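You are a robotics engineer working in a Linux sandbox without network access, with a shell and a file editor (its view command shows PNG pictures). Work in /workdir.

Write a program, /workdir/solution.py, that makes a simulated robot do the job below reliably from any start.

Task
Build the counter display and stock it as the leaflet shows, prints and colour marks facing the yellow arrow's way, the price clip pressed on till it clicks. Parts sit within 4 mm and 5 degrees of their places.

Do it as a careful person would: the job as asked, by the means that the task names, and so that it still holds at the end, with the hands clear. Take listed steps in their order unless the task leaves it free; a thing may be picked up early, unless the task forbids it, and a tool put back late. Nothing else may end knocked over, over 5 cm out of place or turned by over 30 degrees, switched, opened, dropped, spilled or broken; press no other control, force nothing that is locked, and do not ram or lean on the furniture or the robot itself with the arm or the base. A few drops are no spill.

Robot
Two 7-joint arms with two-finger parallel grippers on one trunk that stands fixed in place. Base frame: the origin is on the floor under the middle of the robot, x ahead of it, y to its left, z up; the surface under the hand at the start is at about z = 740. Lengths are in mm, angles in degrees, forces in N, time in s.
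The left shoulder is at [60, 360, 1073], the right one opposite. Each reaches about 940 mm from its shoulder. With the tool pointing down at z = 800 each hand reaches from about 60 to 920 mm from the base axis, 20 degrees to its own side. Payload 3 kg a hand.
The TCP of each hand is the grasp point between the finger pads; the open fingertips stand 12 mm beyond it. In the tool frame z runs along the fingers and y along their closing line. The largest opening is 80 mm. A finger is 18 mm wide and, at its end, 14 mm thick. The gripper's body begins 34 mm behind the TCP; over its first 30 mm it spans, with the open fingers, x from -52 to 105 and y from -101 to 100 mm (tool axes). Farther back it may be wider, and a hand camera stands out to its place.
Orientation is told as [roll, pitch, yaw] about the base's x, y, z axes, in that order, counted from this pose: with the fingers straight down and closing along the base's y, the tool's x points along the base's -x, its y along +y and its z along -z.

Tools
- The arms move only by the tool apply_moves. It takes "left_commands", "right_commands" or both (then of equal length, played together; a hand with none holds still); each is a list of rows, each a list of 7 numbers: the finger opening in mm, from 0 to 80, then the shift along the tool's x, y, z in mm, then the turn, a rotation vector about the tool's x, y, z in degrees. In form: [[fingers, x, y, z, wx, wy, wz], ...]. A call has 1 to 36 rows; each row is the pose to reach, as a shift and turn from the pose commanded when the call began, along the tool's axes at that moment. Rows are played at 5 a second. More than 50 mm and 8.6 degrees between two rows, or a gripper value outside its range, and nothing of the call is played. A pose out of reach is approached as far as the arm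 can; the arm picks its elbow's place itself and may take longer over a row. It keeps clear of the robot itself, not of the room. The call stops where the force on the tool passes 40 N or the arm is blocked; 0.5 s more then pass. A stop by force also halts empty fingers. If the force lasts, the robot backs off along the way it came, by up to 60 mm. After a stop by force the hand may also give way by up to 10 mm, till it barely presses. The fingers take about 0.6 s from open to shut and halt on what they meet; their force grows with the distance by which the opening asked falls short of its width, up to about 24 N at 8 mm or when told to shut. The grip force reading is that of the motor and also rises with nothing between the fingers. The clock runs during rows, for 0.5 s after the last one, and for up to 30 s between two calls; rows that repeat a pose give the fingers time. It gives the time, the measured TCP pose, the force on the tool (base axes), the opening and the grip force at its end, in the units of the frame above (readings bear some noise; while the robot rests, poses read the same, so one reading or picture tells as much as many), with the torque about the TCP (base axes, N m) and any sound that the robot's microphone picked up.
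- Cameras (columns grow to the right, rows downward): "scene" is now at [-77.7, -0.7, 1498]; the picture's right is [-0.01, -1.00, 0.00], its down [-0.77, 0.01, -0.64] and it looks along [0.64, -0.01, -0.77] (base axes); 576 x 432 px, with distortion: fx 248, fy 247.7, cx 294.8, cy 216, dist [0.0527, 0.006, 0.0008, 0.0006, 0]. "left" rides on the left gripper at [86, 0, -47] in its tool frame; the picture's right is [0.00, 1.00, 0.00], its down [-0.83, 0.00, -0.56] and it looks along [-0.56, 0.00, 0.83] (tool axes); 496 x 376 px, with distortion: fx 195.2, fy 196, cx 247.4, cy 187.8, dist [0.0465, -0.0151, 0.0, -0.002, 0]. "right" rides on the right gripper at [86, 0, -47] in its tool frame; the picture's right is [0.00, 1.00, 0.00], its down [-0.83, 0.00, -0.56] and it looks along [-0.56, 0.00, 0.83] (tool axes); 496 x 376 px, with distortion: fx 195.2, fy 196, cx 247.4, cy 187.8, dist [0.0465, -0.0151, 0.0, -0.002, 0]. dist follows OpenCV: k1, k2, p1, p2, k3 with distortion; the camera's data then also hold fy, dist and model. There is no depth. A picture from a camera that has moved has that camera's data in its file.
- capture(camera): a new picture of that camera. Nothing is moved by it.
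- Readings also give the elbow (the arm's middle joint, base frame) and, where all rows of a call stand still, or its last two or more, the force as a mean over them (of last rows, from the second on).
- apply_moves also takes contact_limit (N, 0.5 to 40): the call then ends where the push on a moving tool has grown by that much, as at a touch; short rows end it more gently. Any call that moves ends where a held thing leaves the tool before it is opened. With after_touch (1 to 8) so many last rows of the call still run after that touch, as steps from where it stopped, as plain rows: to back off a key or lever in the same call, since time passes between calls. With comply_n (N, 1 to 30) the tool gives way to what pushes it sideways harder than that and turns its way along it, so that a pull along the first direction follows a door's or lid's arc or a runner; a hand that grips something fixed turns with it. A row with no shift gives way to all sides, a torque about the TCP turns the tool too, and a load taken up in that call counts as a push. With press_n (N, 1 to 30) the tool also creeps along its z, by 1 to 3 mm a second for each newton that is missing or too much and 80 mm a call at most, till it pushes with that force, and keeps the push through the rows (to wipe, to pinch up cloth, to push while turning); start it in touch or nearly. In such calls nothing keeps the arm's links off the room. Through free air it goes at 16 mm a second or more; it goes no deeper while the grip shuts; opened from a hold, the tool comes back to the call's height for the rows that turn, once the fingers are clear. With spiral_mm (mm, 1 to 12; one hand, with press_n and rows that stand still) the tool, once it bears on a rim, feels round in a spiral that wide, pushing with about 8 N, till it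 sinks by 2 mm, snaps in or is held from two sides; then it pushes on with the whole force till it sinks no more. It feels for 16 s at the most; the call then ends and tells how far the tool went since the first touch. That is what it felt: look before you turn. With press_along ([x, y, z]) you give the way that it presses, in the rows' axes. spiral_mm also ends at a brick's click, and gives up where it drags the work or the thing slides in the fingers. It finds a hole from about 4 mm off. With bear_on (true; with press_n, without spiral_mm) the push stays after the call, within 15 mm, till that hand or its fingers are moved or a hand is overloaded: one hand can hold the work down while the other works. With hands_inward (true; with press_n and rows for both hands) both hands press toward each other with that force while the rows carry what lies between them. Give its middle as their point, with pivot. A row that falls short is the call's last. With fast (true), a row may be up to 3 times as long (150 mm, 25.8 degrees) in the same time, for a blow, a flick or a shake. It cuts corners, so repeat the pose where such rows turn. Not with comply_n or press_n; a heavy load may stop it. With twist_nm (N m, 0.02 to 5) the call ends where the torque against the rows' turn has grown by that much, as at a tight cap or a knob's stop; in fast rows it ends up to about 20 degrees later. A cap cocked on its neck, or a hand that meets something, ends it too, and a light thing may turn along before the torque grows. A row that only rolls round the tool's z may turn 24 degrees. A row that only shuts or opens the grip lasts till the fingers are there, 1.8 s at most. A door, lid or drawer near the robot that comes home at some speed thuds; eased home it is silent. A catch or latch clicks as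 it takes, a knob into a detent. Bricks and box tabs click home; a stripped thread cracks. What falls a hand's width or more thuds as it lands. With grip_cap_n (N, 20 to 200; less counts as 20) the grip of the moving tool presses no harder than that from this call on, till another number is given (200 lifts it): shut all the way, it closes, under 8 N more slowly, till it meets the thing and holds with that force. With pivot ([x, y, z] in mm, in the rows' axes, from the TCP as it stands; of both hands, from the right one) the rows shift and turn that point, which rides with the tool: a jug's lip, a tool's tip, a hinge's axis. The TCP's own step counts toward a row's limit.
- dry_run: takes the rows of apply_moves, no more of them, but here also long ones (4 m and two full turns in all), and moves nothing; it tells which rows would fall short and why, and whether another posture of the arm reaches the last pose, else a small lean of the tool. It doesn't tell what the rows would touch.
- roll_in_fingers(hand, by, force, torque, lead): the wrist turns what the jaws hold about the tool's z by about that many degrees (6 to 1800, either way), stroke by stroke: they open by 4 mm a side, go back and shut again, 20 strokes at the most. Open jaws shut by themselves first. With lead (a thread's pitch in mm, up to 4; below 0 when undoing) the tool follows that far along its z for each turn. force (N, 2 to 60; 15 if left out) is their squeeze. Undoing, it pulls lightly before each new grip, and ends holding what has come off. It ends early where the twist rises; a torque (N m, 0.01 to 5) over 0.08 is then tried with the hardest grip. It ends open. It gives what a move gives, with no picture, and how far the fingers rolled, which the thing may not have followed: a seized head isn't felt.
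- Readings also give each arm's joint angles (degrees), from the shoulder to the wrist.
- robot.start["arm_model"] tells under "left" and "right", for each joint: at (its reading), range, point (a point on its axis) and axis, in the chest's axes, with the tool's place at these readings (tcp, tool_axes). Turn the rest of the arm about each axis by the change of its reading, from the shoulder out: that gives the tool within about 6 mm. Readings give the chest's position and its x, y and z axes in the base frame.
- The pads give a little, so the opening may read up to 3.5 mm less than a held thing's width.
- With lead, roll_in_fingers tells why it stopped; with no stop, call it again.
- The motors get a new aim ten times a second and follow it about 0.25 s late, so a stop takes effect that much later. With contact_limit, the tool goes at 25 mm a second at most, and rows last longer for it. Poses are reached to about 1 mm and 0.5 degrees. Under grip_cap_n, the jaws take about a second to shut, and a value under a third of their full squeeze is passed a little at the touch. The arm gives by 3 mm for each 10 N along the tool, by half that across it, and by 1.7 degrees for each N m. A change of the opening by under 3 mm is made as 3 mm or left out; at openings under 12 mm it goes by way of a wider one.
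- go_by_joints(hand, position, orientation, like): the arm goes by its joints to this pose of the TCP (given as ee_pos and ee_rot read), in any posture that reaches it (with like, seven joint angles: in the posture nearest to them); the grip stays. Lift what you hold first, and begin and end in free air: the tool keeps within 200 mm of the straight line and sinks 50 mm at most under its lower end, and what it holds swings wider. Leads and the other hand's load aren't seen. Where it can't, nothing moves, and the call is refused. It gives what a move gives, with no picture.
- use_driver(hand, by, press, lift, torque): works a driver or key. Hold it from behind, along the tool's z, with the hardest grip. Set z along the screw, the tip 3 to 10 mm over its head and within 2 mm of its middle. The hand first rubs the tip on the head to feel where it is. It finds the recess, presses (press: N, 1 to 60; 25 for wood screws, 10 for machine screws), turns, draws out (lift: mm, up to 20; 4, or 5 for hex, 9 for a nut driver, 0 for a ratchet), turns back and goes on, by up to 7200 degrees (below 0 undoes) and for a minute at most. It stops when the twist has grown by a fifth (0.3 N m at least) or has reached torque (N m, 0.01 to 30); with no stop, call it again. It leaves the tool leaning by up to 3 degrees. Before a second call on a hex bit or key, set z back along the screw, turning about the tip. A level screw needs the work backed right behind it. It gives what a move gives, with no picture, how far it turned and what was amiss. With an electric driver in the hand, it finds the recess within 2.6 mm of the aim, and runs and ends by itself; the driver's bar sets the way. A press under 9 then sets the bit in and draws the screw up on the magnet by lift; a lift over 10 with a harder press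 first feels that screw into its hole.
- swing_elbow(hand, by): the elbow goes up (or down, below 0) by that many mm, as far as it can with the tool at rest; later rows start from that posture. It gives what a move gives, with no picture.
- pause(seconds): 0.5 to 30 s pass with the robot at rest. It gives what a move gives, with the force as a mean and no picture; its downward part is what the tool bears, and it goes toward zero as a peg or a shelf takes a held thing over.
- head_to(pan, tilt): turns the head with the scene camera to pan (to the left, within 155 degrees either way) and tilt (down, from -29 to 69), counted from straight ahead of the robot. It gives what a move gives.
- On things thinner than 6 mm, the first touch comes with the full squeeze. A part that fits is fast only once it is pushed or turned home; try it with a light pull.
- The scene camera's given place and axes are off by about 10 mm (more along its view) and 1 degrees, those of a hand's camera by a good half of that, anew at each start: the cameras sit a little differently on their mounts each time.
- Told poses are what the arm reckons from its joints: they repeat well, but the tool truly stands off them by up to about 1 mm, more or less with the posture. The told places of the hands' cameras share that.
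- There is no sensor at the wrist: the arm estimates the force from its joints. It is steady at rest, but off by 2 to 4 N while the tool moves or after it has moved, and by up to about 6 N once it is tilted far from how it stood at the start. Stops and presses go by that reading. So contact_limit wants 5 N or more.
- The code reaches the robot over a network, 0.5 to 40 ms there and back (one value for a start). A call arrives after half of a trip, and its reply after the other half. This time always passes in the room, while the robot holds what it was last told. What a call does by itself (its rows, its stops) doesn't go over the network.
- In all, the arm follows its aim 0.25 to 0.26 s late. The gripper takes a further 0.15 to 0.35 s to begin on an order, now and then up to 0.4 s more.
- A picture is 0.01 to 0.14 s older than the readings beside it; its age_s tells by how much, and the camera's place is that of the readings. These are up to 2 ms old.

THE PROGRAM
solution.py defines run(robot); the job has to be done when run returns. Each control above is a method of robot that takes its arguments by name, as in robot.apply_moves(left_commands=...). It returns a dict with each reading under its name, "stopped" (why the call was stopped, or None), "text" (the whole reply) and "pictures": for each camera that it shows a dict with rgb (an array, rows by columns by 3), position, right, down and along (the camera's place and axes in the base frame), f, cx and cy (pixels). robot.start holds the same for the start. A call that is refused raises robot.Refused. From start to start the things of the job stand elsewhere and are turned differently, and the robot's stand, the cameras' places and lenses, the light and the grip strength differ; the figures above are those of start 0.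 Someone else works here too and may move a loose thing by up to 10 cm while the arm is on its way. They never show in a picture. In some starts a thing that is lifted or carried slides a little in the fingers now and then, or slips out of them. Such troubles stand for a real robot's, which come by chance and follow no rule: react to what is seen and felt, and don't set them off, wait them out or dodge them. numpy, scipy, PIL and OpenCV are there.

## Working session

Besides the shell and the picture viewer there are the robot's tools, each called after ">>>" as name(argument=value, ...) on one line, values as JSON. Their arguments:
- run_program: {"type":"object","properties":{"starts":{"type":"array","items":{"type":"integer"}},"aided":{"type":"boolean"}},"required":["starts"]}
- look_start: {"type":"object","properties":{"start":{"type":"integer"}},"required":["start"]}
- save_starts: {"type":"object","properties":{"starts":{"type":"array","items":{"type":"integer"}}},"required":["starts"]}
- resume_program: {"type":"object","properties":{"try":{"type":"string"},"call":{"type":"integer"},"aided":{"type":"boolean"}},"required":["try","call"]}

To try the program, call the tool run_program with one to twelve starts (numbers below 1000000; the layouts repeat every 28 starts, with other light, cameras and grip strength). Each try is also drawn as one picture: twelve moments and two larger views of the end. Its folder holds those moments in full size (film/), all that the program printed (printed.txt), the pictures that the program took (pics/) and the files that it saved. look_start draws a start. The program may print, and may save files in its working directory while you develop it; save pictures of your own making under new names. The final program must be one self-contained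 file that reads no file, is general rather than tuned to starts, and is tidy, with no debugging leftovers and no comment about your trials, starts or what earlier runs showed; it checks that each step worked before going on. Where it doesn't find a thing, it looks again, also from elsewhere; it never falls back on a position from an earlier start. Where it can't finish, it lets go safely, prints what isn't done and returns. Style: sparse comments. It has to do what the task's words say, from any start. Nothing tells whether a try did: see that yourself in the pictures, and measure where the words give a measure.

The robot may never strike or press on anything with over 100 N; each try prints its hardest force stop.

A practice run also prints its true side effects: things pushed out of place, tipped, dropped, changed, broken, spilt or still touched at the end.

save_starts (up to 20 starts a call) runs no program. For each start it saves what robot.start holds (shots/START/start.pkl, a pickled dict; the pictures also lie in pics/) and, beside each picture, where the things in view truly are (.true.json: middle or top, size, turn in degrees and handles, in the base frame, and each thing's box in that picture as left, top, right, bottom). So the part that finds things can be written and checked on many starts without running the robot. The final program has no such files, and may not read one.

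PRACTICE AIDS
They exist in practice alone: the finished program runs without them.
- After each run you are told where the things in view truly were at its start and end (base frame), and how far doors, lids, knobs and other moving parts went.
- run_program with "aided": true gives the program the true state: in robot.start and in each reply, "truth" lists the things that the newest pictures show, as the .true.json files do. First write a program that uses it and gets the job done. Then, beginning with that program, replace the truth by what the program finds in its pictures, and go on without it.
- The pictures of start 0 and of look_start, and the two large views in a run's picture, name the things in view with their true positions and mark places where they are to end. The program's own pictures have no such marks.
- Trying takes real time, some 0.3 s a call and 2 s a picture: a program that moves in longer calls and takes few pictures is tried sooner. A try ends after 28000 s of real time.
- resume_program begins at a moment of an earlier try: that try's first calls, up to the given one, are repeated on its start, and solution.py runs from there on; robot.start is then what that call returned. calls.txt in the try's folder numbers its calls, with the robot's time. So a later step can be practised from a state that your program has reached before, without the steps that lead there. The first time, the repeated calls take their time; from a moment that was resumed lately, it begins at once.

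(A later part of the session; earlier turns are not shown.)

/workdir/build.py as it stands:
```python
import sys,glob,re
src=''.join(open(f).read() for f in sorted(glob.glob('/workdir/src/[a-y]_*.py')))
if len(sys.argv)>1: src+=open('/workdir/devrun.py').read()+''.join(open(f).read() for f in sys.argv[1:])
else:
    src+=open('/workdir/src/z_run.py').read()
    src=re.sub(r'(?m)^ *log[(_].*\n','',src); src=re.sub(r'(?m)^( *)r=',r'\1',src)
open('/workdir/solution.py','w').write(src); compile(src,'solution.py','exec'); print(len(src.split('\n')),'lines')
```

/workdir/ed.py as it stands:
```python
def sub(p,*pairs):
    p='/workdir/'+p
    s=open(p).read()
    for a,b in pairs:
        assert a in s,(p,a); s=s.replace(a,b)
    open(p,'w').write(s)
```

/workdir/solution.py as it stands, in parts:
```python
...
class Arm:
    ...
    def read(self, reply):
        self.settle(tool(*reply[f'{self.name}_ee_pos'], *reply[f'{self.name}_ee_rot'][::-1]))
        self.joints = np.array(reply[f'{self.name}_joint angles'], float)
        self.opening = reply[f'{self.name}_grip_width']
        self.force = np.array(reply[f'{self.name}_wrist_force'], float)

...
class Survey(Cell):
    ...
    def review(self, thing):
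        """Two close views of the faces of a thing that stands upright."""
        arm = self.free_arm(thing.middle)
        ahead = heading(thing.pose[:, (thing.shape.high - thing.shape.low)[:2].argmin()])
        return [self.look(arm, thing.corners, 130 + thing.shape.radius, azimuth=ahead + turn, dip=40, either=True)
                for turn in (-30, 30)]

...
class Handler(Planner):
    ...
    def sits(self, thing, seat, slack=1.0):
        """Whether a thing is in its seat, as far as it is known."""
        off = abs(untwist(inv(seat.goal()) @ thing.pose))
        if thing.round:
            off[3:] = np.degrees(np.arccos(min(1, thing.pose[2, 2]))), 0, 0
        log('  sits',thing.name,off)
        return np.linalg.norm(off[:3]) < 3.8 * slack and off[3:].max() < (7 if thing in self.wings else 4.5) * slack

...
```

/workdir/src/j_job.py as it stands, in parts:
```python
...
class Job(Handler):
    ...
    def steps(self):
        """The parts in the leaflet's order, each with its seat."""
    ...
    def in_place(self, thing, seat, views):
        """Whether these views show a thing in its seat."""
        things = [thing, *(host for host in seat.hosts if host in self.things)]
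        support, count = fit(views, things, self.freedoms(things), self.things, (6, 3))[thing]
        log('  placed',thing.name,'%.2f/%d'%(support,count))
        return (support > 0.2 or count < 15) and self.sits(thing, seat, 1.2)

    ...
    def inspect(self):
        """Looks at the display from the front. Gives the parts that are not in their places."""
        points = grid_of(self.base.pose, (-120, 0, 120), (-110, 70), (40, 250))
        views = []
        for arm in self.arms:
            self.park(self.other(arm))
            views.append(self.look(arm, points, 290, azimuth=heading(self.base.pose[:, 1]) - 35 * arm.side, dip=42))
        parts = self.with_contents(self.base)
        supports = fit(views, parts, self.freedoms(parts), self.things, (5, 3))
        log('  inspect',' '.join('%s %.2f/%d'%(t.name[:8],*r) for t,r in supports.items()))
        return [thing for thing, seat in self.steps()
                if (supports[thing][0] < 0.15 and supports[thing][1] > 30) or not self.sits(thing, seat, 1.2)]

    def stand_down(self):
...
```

```bash
cd /workdir && cat src/h_plan.py
```

```text
# ---------------------------------------------------------------- choosing how to hold things

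Grasp = collections.namedtuple('Grasp', 'pose width opening cost touch', defaults=(False,))
Plan = collections.namedtuple('Plan', 'cost arm grasp pick place')
LEANS = (0, 15, -15, 30, -30, 45, -45)
PUSH_GAP = 7.0


def from_above(places, yaws, width, opening, leans=LEANS, cost=0.0):
    return [Grasp(tool(x, y, z, yaw, lean), width, opening, cost + extra + (lean / 32) ** 2)
            for x, y, z, extra in places for yaw in yaws for lean in leans]


@functools.cache
def grasps_of(name):
    """Ways to hold a part, in its own frame."""
    if name.endswith('wing'):
        return from_above([(0, 63.5, 187, 0), (0, 63.5, 195, 2.5)], (90, -90), 4, 15)
    if name in ('header', 'brace'):
        top = 100 if name == 'header' else 56
        places = [(x, 0, top - deep, (x / 50) ** 2 + risk) for deep, risk in ((14, 0), (8, 1.2), (2, 5))
                  for x in (0, -20, 20, -40, 40, -60, 55, *((65, -75, 75) if name == 'brace' else ()))]
        return from_above(places, (0, 180), 4, 22, (*LEANS, 8, -8), 0.7) + from_above(places[:5], (0, 180), 4, 34)
    if name == 'topper':
        return from_above([(0, -3.9, 19, 0), (0, -3.9, 24, 2)], (0, 180), 3, 22)
    if name == 'rack':
        return from_above([(x, y, 15, 0) for x in (-50, 50) for y in (17.5, 52.5)], (90, -90), 16, 32, LEANS[:3])
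    if name == 'clip':
        return from_above([(x, 0, -2, abs(x) / 6) for x in (0, -12, 12, -24, 24)], (0, 180), 10.6, 26)
    if name.endswith('tier'):
        across = from_above([(x, 0, 23.5, (x / 35) ** 2) for x in (0, -20, 20, -40, 40)], (0, 180), 46, 52, LEANS[:5])
        web = {'cream tier': 28.4, 'serum tier': 42.2, 'lip balm tier': 42.4}[name]
        return across + from_above([(x, 0, 24, 0) for x in (-33, 33)], (90, -90), web, web + 9, (0, 8, -8), 20)
    width, depth, height = SIZES[name.split(' ', 1)[1]]
    sides = [(90, width), (-90, width), (0, depth), (180, depth)] if 'serum' not in name else [(0, 17.8)]
    most = 7.5 if 'serum' in name else 11
    ways = [(lean, deep, 0) for lean in (0, 9, -9, 18, -18, 30, -30) for deep in (most, 4.5)]
    ways += [(lean, most, back) for lean in (40, -40, 50, -50) for back in (0, 5, 9)]
    return [Grasp(tool(0, 0, height - deep, yaw, lean) @ frame(0, 0, -back), size, size + 14,
                  ((lean + 8) / 32) ** 2 + back / 6 + (most - deep) / 4) for yaw, size in sides for lean, deep, back in ways]


def lying_grasps(face_up):
    """Ways to hold the price clip by its width: by its whole face, or by the lip on its back."""
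    side, width = (frame(0, 2.3, -11.5, roll=90), 23) if face_up else (frame(0, -1.2, -7.25, roll=-90), 14.5)
    return [Grasp(side @ tool(x, 0, tip_depth(lean), yaw, lean), width, width + 8, (lean / 25) ** 2 + (46 - abs(x)) / 15,
                  not face_up) for x in (-46, 46, -36, 36) for yaw in (0, 180) for lean in LEANS[:5]]


def pressing_grasps(thing):
    """Ways to set both fingertips on a lying thing, one behind the other along its length."""
    middle = apply(thing.pose, {'clip': [0, 0, -7.25], 'wing': [0, 20, 45]}.get(thing.name[-4:], thing.shape.middle))
    top = inv(thing.pose) @ frame(*middle[:2], middle[2] + 2 if thing.card else thing.corners[:, 2].max(), thing.bearing)
    turns = range(-75, 91, 15) if thing.card or thing.name == 'topper' else (0, 3, -3, 6, -6, 10, -10)
    xs = [x for x in (0, -15, 15, -30, 30) if abs(x) < thing.shape.radius - 26]
    return [Grasp(top @ tool(x, 0, 0, yaw + turn, lean) @ frame(9 * np.sign(lean), 0, -12), 24, 24,
                  (lean / 25) ** 2 + abs(x) / 30 + min(abs(turn), 10) / 20)
            for x, yaw, turn, lean in itertools.product(xs, (90, -90), turns, (0, 5, -5, 12, -12, 22, -22, 35, -35))]


def pushing_grasps(way):
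    """Ways to set the shut fingers before one end of the header."""
    return from_above([(-way * (137 + PUSH_GAP), 0, 98, 4)], (90, -90), 0, 0)


def handles_of(name):
    """Blocks of a part that the fingers can span, each with the axis along which they close, some with a turn."""
    if name.endswith('wing'):
        return [((-2, 2, 54.1, 72.9, 140, 168), 1), ((-2, 2, -29.5, -9.5, 0, 98), 0), ((-2, 2, -93, 94, 0, 36), 0),
                ((-2, 2, -8, 4, 0, 72), 2), ((-2, 2, 19.5, 39.5, 110, 129), 1), ((-2, 2, -29.5, -9.5, 74, 93), 1),
                ((-2, 2, -58, -45, 0, 36), 2), ((-2, 2, 54.1, 72.9, 40, 200), 0)]
    if name in ('header', 'brace'):
        edges = ((-95, 95, -2, 2, 0, 56), 2) if name == 'brace' else ((87, 123, -2, 2, 96, 110), 0)
        return [((-123, 123, -2, 2, 0, 100 if name == 'header' else 56), 1), edges]
    if name == 'topper':
        return [*(((-27.8, 27.8, -5.4, -2.4, -4, 4), 0, 0, pitch) for pitch in range(0, 180, 15)),
                ((-10, 10, 0, 5.5, -25, -2), 0), ((-22, 22, -5.4, -2.4, 2, 22), 1)]
    if name == 'clip':
        return [((-55, 55, -5.3, -2.2, -23, 0), 2), ((-55, 55, 2.2, 5.3, -14.5, 0), 2), ((-55, 55, -5.3, 5.3, -14.5, 0), 1)]
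    if name.endswith('tier'):
        return [((-105, 105, -23, 23, 0, 26), axis) for axis in (1, 2)]
    width, depth, height = np.multiply(SIZES[name.split(' ', 1)[1]], [0.5, 0.5, 1])
    if name.endswith('serum'):
        return [((-4, 4, -13.8, 13.8, 0, 52), 1)]
    return [((-width, width, -depth, depth, 0, height), axis) for axis in range(2 + (height < 75))]


def way_up(pose):
    """The steepest way out of a grasp that keeps the fingers beside what they span."""
    way = UP - pose[2, 1] * pose[:3, 1]
    return way / np.linalg.norm(way)


def tip_depth(lean):
    return 12 * np.cos(np.radians(lean)) + 9 * abs(np.sin(np.radians(lean)))


def spins_of(thing, pose):
    """The turns about its own axis that make no difference to a thing, as far as they keep its y level."""
    if not thing.round:
        return [frame()]
    return [frame(yaw=heading(pose[2, :2]) + yaw) for yaw in range(0, 360, 30 if abs(pose[2, 2]) > 0.99 else 180)]


class Planner(Survey):
    """Chooses hands and grasps that are free and in reach at both ends of a move."""

    def access(self, arm, pose, opening, obstacles):
        """The cost of coming down to a hand pose; infinite if that can't be done."""
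        spare = np.hypot(*(apply(pose, [0, 0, -150]) - self.other(arm).shoulder)[:2]) - 205
        if pose[2, 2] > -0.55 or abs(pose[2, 1]) > 0.65 or spare < 1:
            return np.inf
        gap = self.clearance(arm, [pose], obstacles, opening)
        if gap < 1.2:
            return np.inf
        over = shifted(pose, 55 * way_up(pose))
        joints, strain = arm.posture(pose)
        strain = max(strain, arm.posture(over)[1])
        if strain > 4 or self.clearance(arm, [pose, over], obstacles, opening, enough=1.2) < 1.2:
            return np.inf
        room = gap_between(blocks_of([arm.forearm(joints)]), obstacles)
        if room < -3:
            return np.inf
        crossing = max(0, -pose[1, 3] * arm.side - 50) / 150
        failed = sum(6 * (apart(pose, miss)[0] < 12 and apart(pose, miss)[1] < 20) for miss in arm.misses)
        return strain + 3 / gap + (40 / spare) ** 2 + max(0, 30 - room) / 10 + crossing + failed + 8 * abs(pose[2, 1])

    def options(self, thing, pose, pairs, without=()):
        """For each (arm, grasp) that can hold the thing in this pose: the cost, and the pose with its best spin."""
        obstacles = self.obstacles(thing, *without)
        out = {}
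        for number, (arm, grasp) in pairs.items():
            cost, best = min(((self.access(arm, pose @ spin @ grasp.pose, grasp.opening, obstacles), pose @ spin)
                              for spin in spins_of(thing, pose)), key=lambda option: option[0])
            if cost < np.inf:
                out[number] = cost, best
        return out

    def pairs(self, thing, grasps=None):
        own = Thing('', thing.shape, frame())
        grasps = [g for g in (grasps_of(thing.name) if grasps is None else grasps)
                  if gap_between(blocks_of([Thing('', palm_shape(), g.pose)]), blocks_of([own])) > 2]
        return dict(enumerate(itertools.product(self.arms, grasps)))

    def plans(self, thing, goal, grasps=None, start=None):
        """Ways to take a thing straight to a goal, the best first."""
        pairs = self.pairs(thing, grasps)
        picks = self.options(thing, thing.pose if start is None else start, pairs)
        places = self.options(thing, goal, {n: pairs[n] for n in picks})
        return sorted((Plan(picks[n][0] + places[n][0] + pairs[n][1].cost, *pairs[n], picks[n][1], places[n][1])
                       for n in places), key=lambda plan: plan.cost)

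    def feasible(self, thing, plan, hover=30):
        """Whether there is a free way for the whole of a plan, and the arm can follow it. Without hover the thing slides."""
        arm, grasp = plan.arm, plan.grasp
        pick, place = plan.pick @ grasp.pose, plan.place @ grasp.pose
        there = next(self.routes(arm, arm.aim, shifted(pick, 50 * way_up(pick)), self.around(arm), grasp.opening), None)
        onward = self.routes(arm, raised(pick, 10), raised(place, hover), self.around(arm, thing), grasp.width,
                             (thing, inv(grasp.pose))) if hover else [[]]
        return there and any(self.in_reach(arm, [*there, pick, *way, place]) for way in itertools.islice(onward, 2))

    def choose(self, thing, plans, hover=30):
        """The first plan that works out; a twisted arm is straightened for it."""
        first, second = ([plan for plan in plans if (plan.arm is plans[0].arm) == same] for same in (True, False))
        for plan in first[:4] + second[:4] + first[4:16:2] + second[4:16:2]:
            self.park(self.other(plan.arm))
            if plan.arm.wound > 35:
                self.park(plan.arm)
            if self.feasible(thing, plan, hover):
                log('  plan',thing.name,plan.arm.name,'%.1f'%plan.cost,pstr(plan.grasp.pose@DOWN),'of',len(plans))
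                return plan
        return None

    def bare(self, place, radius=55):
        """Whether the first pictures showed nothing but table top around a place."""
        points = np.c_[np.vstack([circle(*place, radius, 12), circle(*place, radius / 2, 6)]), np.full(18, TABLE)]
        for view in self.overviews:
            pixels = view.project(points)
            fits = agreement(logarithm(view.sample(pixels[None])[0]), logarithm(PALETTE[MATERIAL['table']]))
            if view.inside(pixels).all() and np.percentile(fits, 15) > 0.45:
                return True
        return False

    def free_spots(self, thing):
        """Places on the table with room for a hand around them, the nearest first."""
        fixtures = Thing('', Shape(self.bench.shape.prisms[1:]), self.bench.pose)
        obstacles = blocks_of([fixtures, *(t for t in self.things if t is not thing)])
        room = Shape([box(-1, 1, -1, 1, 0, 130, 'hand')])
        places = np.mgrid[330:900:40, -640:640:40].reshape(2, -1).T
        places = list(places[within(self.table, places, thing.shape.radius + 25)])
        places.sort(key=lambda p: np.linalg.norm(p - thing.middle[:2]) + 0.7 * np.linalg.norm(p - self.base.middle[:2]))
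        need = max(thing.shape.radius + 25, 70)
        for place in places:
            if gap_between(blocks_of([Thing('', room, frame(*place, TABLE))]), obstacles, 200) > need and self.bare(place):
                yield frame(*place, TABLE)

    def by_way_of(self, thing, goal, stops):
        """Plans that set a thing down upright at one of the stops, from where another grasp can take it to its goal."""
        pairs = self.pairs(thing)
        picks, places = self.options(thing, thing.pose, pairs), self.options(thing, goal, pairs)
        plans = []
        for count, stop in enumerate(stops):
            if not picks or (len(plans) > 6 and count > 16) or count > 120:
                break
            best = sorted(picks, key=lambda n: picks[n][0] + pairs[n][1].cost)[:10]
            firsts = self.options(thing, stop, {n: pairs[n] for n in best})
            best = sorted(places, key=lambda n: places[n][0] + pairs[n][1].cost)[:14]
            seconds = self.options(thing, stop, {n: pairs[n] for n in best}) if firsts else {}
            onward = min((seconds[n][0] + places[n][0] + pairs[n][1].cost for n in seconds), default=None)
            if seconds:
                plans += [Plan(picks[n][0] + firsts[n][0] + pairs[n][1].cost + onward, *pairs[n], picks[n][1], firsts[n][1])
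                          for n in firsts]
        return sorted(plans, key=lambda plan: plan.cost)

    def lay_outs(self, thing):
        """Plans that lay a fallen thing flat in an open place, by whatever grasp there is room for."""
        start = thing.pose @ spins_of(thing, thing.pose)[0]
        pairs = self.pairs(thing, self.any_grasps(thing, start))
        picks = self.options(thing, start, pairs)
        pairs = {n: pairs[n] for n in sorted(picks, key=lambda n: picks[n][0] + pairs[n][1].cost)[:12]}
        rest = max(lying(thing.shape, (0, 0), (180, 0), *ON_SIDES), key=lambda rest: rest[2, :3] @ start[2, :3])
        rest = shifted(rest, -apply(rest, thing.shape.middle) * [1, 1, 0])
        ahead = heading((start @ inv(rest))[:, 0])
        plans = []
        for spot, turn in itertools.product(itertools.islice(self.free_spots(thing), 12 * bool(pairs)), (0, 45, -45)):
            place = spot @ frame(yaw=ahead + turn) @ rest
            plans += [Plan(picks[n][0] + cost + pairs[n][1].cost + abs(turn) / 90, *pairs[n], picks[n][1], place)
                      for n, (cost, _) in self.options(thing, raised(place, 3), pairs).items()]
        return sorted(plans, key=lambda plan: plan.cost)

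    def meeting(self, giver, first, taker, second):
        """The best pose in the air, with its cost, for two hands to hold a thing at once by these grasps."""
        way = [second.pose @ frame(0, 0, -back) for back in (0, 20, 40)]
        givers = blocks_of([giver.hand(first.pose, first.opening), giver.hand(first.pose @ frame(0, 0, -25), first.opening)])
        gap = gap_between(givers, blocks_of([taker.hand(pose, second.opening) for pose in way]))
        if gap < 5:
            return np.inf, None
        down, across = first.pose[:3, 2] + second.pose[:3, 2], (second.pose[:3, 2] - first.pose[:3, 2]) * giver.side
        level = np.eye(4)
        level[:3, :3] = Rotation.align_vectors([-UP, [0, 1, 0]], [down, across])[0].as_matrix()
        options = [(np.inf, None)]
        for x, yaw, pitch in itertools.product((480, 580), (0, 20, -20), (0, -20)):
            pose = frame(x, 0, 1010, yaw, pitch) @ level
            strain = giver.posture(pose @ first.pose)[1] + taker.posture(pose @ second.pose)[1]
            options.append((strain + 15 / gap + abs(yaw) / 100, pose))
        return min(options, key=lambda option: option[0])

    def any_grasps(self, thing, lie, around=None):
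        """Ways to hold a thing from above however it lies, each as deep as there is room for the fingers."""
        around = around or [self.bench, *(t for t in self.things if t is not thing)]
        obstacles, grasps = blocks_of([*around, thing.at(lie)]), []
        for block, axis, *turned in handles_of(thing.name):
            pose = lie @ frame(0, 0, 0, *turned)
            low, high = np.reshape(block, (3, 2)).T
            size, closing = high - low, pose[:3, axis]
            if abs(closing[2]) > 0.6:
                continue
            spots = [[(a + b) / 2] if i == axis or b - a < 30 else np.linspace(a + 10, b - 10, int(b - a) // 32 + 2)
                     for i, (a, b) in enumerate(zip(low, high))]
            opening = min(80, size[axis] + 11)
            for spot, side, lean in itertools.product(itertools.product(*spots), (1, -1), (0, 15, -15, 28, -28, 42, -42)):
                turn = tool(0, 0, 0, heading(side * closing) - 90, 0, np.degrees(np.arcsin(side * closing[2])))
                hand = shifted(turn @ frame(pitch=lean), apply(pose, spot))
                reach = 12 + abs(hand[:3, 2] @ pose[:3, :3]) @ np.minimum(size / 2, 10)
                for hold in (*np.arange(min(reach, 18), 3, -1.5), 2.4):
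                    backed = hand @ frame(0, 0, hold - reach)
                    if self.clearance(self.left, [backed], obstacles, opening) > 1.3:
                        off = np.hypot(*(apply(lie, thing.shape.middle) - hand[:3, 3])[:2])
                        cost = (lean / 32) ** 2 + 12 / hold + (off / 70) ** 2
                        grasps.append(Grasp(inv(lie) @ backed, size[axis], opening, cost, hold < 4.5))
                        break
        return grasps

    def first_grasps(self, thing, pose, around=None):
        if thing is self.clip and not thing.askew:
            return lying_grasps(pose[2, 1] < 0)
        return self.any_grasps(thing, pose, around)

    def relays(self, thing, goal, start=None):
        """Pairs of plans that take a lying thing up with one hand and to its goal with the other."""
        start = thing.pose if start is None else start
        start = start @ spins_of(thing, start)[0]
        firsts, seconds = self.pairs(thing, self.first_grasps(thing, start)), self.pairs(thing)
        picks = self.options(thing, start, firsts)
        places = self.options(thing, goal, seconds) if picks else {}
        pairs = sorted((picks[m][0] + firsts[m][1].cost + places[n][0] + seconds[n][1].cost, m, n)
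                       for m in picks for n in places if firsts[m][0] is not seconds[n][0])
        found = []
        for cost, m, n in pairs[:12000]:
            if len(found) > 7 and cost + 2 > found[4][0].cost:
                break
            extra, pose = self.meeting(*firsts[m], *seconds[n])
            if extra < 6:
                cost += extra
                found.append((Plan(cost, *firsts[m], picks[m][1], pose), Plan(cost, *seconds[n], pose, places[n][1])))
                found.sort(key=lambda relay: relay[0].cost)
        return found

    def drags(self, thing, goal):
        """Plans that draw a lying thing over the top it lies on, to where it can be taken up."""
        obstacles, others = self.obstacles(thing), blocks_of([t for t in self.things if t is not thing])
        level = self.bench.at(frame(*thing.middle[:2] - [200, 0], self.floor(thing.middle[None, :2])[0]))
        pairs = self.pairs(thing, pressing_grasps(thing))
        takes = self.pairs(thing, self.first_grasps(thing, thing.pose, [level]))
        starts = self.options(thing, thing.pose, pairs)
        starts = {n: starts[n][0] + pairs[n][1].cost for n in starts}
        pairs = {n: pairs[n] for n in sorted(starts, key=starts.get)[:16]}

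        def gap(shift):
            return gap_between(blocks_of([thing.at(shifted(thing.pose, shift + 4 * UP))]), others)

        plans = []
        for far, side, turn in itertools.product(range(30, 200, 10), (0, 180), (0, 6, -6, 14, -14, 30, -30, 60, -60, 90)):
            way = frame(yaw=thing.bearing + side + turn)
            end = shifted(thing.pose, far * way[:3, 0])
            under = thing.middle + apply(way, [(0, 0, 0), (far + 20, 0, 0), (far, 15, 0), (far, -15, 0)])
            if (len(plans) > 20 or np.ptp(self.floor(under[:, :2])) or not within(self.table, under).all()
                    or min(gap(d * way[:3, 0]) for d in range(far, 0, -8)) < min(2, gap(0) - 0.5)):
                continue
            picks = self.options(thing, shifted(thing.pose, (0.9 * far - 5) * way[:3, 0]), takes)
            if not picks:
                continue
            cost = min(picks[n][0] + takes[n][1].cost for n in picks) + far / 100 + abs(turn) / 60
            found = [Plan(starts[n] + last + 2 * cost, *pairs[n], thing.pose, end)
                     for n, (last, _) in self.options(thing, end, pairs).items() if self.clearance(
                         pairs[n][0], [pose @ pairs[n][1].pose for pose in (thing.pose, end)], obstacles, 24) > 2]
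            if found and self.relays(thing, goal, end):
                plans += sorted(found, key=lambda plan: plan.cost)[:3]
        return sorted(plans, key=lambda plan: plan.cost)
```

```bash
cd /workdir && python - <<'E'
from ed import sub
sub('src/j_job.py',('''        """Looks at the display from the front. Gives the parts that are not in their places."""''','''        """Looks at the display from the front, and closely at any part in doubt. Gives those not in their places."""'''),
("""        return [thing for thing, seat in self.steps()
                if (supports[thing][0] < 0.15 and supports[thing][1] > 30) or not self.sits(thing, seat, 1.2)]
""","""        doubtful = [(thing, seat) for thing, seat in self.steps()
                    if (supports[thing][0] < 0.15 and supports[thing][1] > 30) or not self.sits(thing, seat, 1.2)]
        return [thing for thing, seat in doubtful if not self.in_place(thing, seat, self.review(thing))]
"""))
E
cat cfg.py; cat x3.py; python build.py cfg.py devstate.py x3.py; python -c "import ast;ast.parse(open('solution.py').read())"; df -h /workdir | tail -1
```

```text
RESUME=None; STOP=99; SEED=5; DROP=()
def run(robot):
    J=Job(Spy(robot).fill() if RESUME else Spy(robot))
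    try:
        if RESUME: load_state(J,'/workdir/runs/%s/state_%d.pkl'%RESUME); J.robot.n+=2
        else: J.survey()
        for i,(thing,seat) in enumerate(J.steps()):
            if RESUME and i<RESUME[1]: continue
            if i>STOP: break
            save_state(J,i); log('== step',i,thing.name,'call',J.robot.n)
            J.install(thing,seat)
        else:
            save_state(J,50); log('== step 50 inspect call',J.robot.n)
            log('NOTE inspect',[t.name for t in J.inspect()])
            J.stand_down(); log('DONE')
    except Exception as e: log('FAIL',repr(e),' < '.join('%s:%d'%(f.name,f.lineno) for f in traceback.extract_tb(e.__traceback__)[::-1])); save_state(J,99)
2864 lines
/dev/vda        252G   34G   49G  41% /
```

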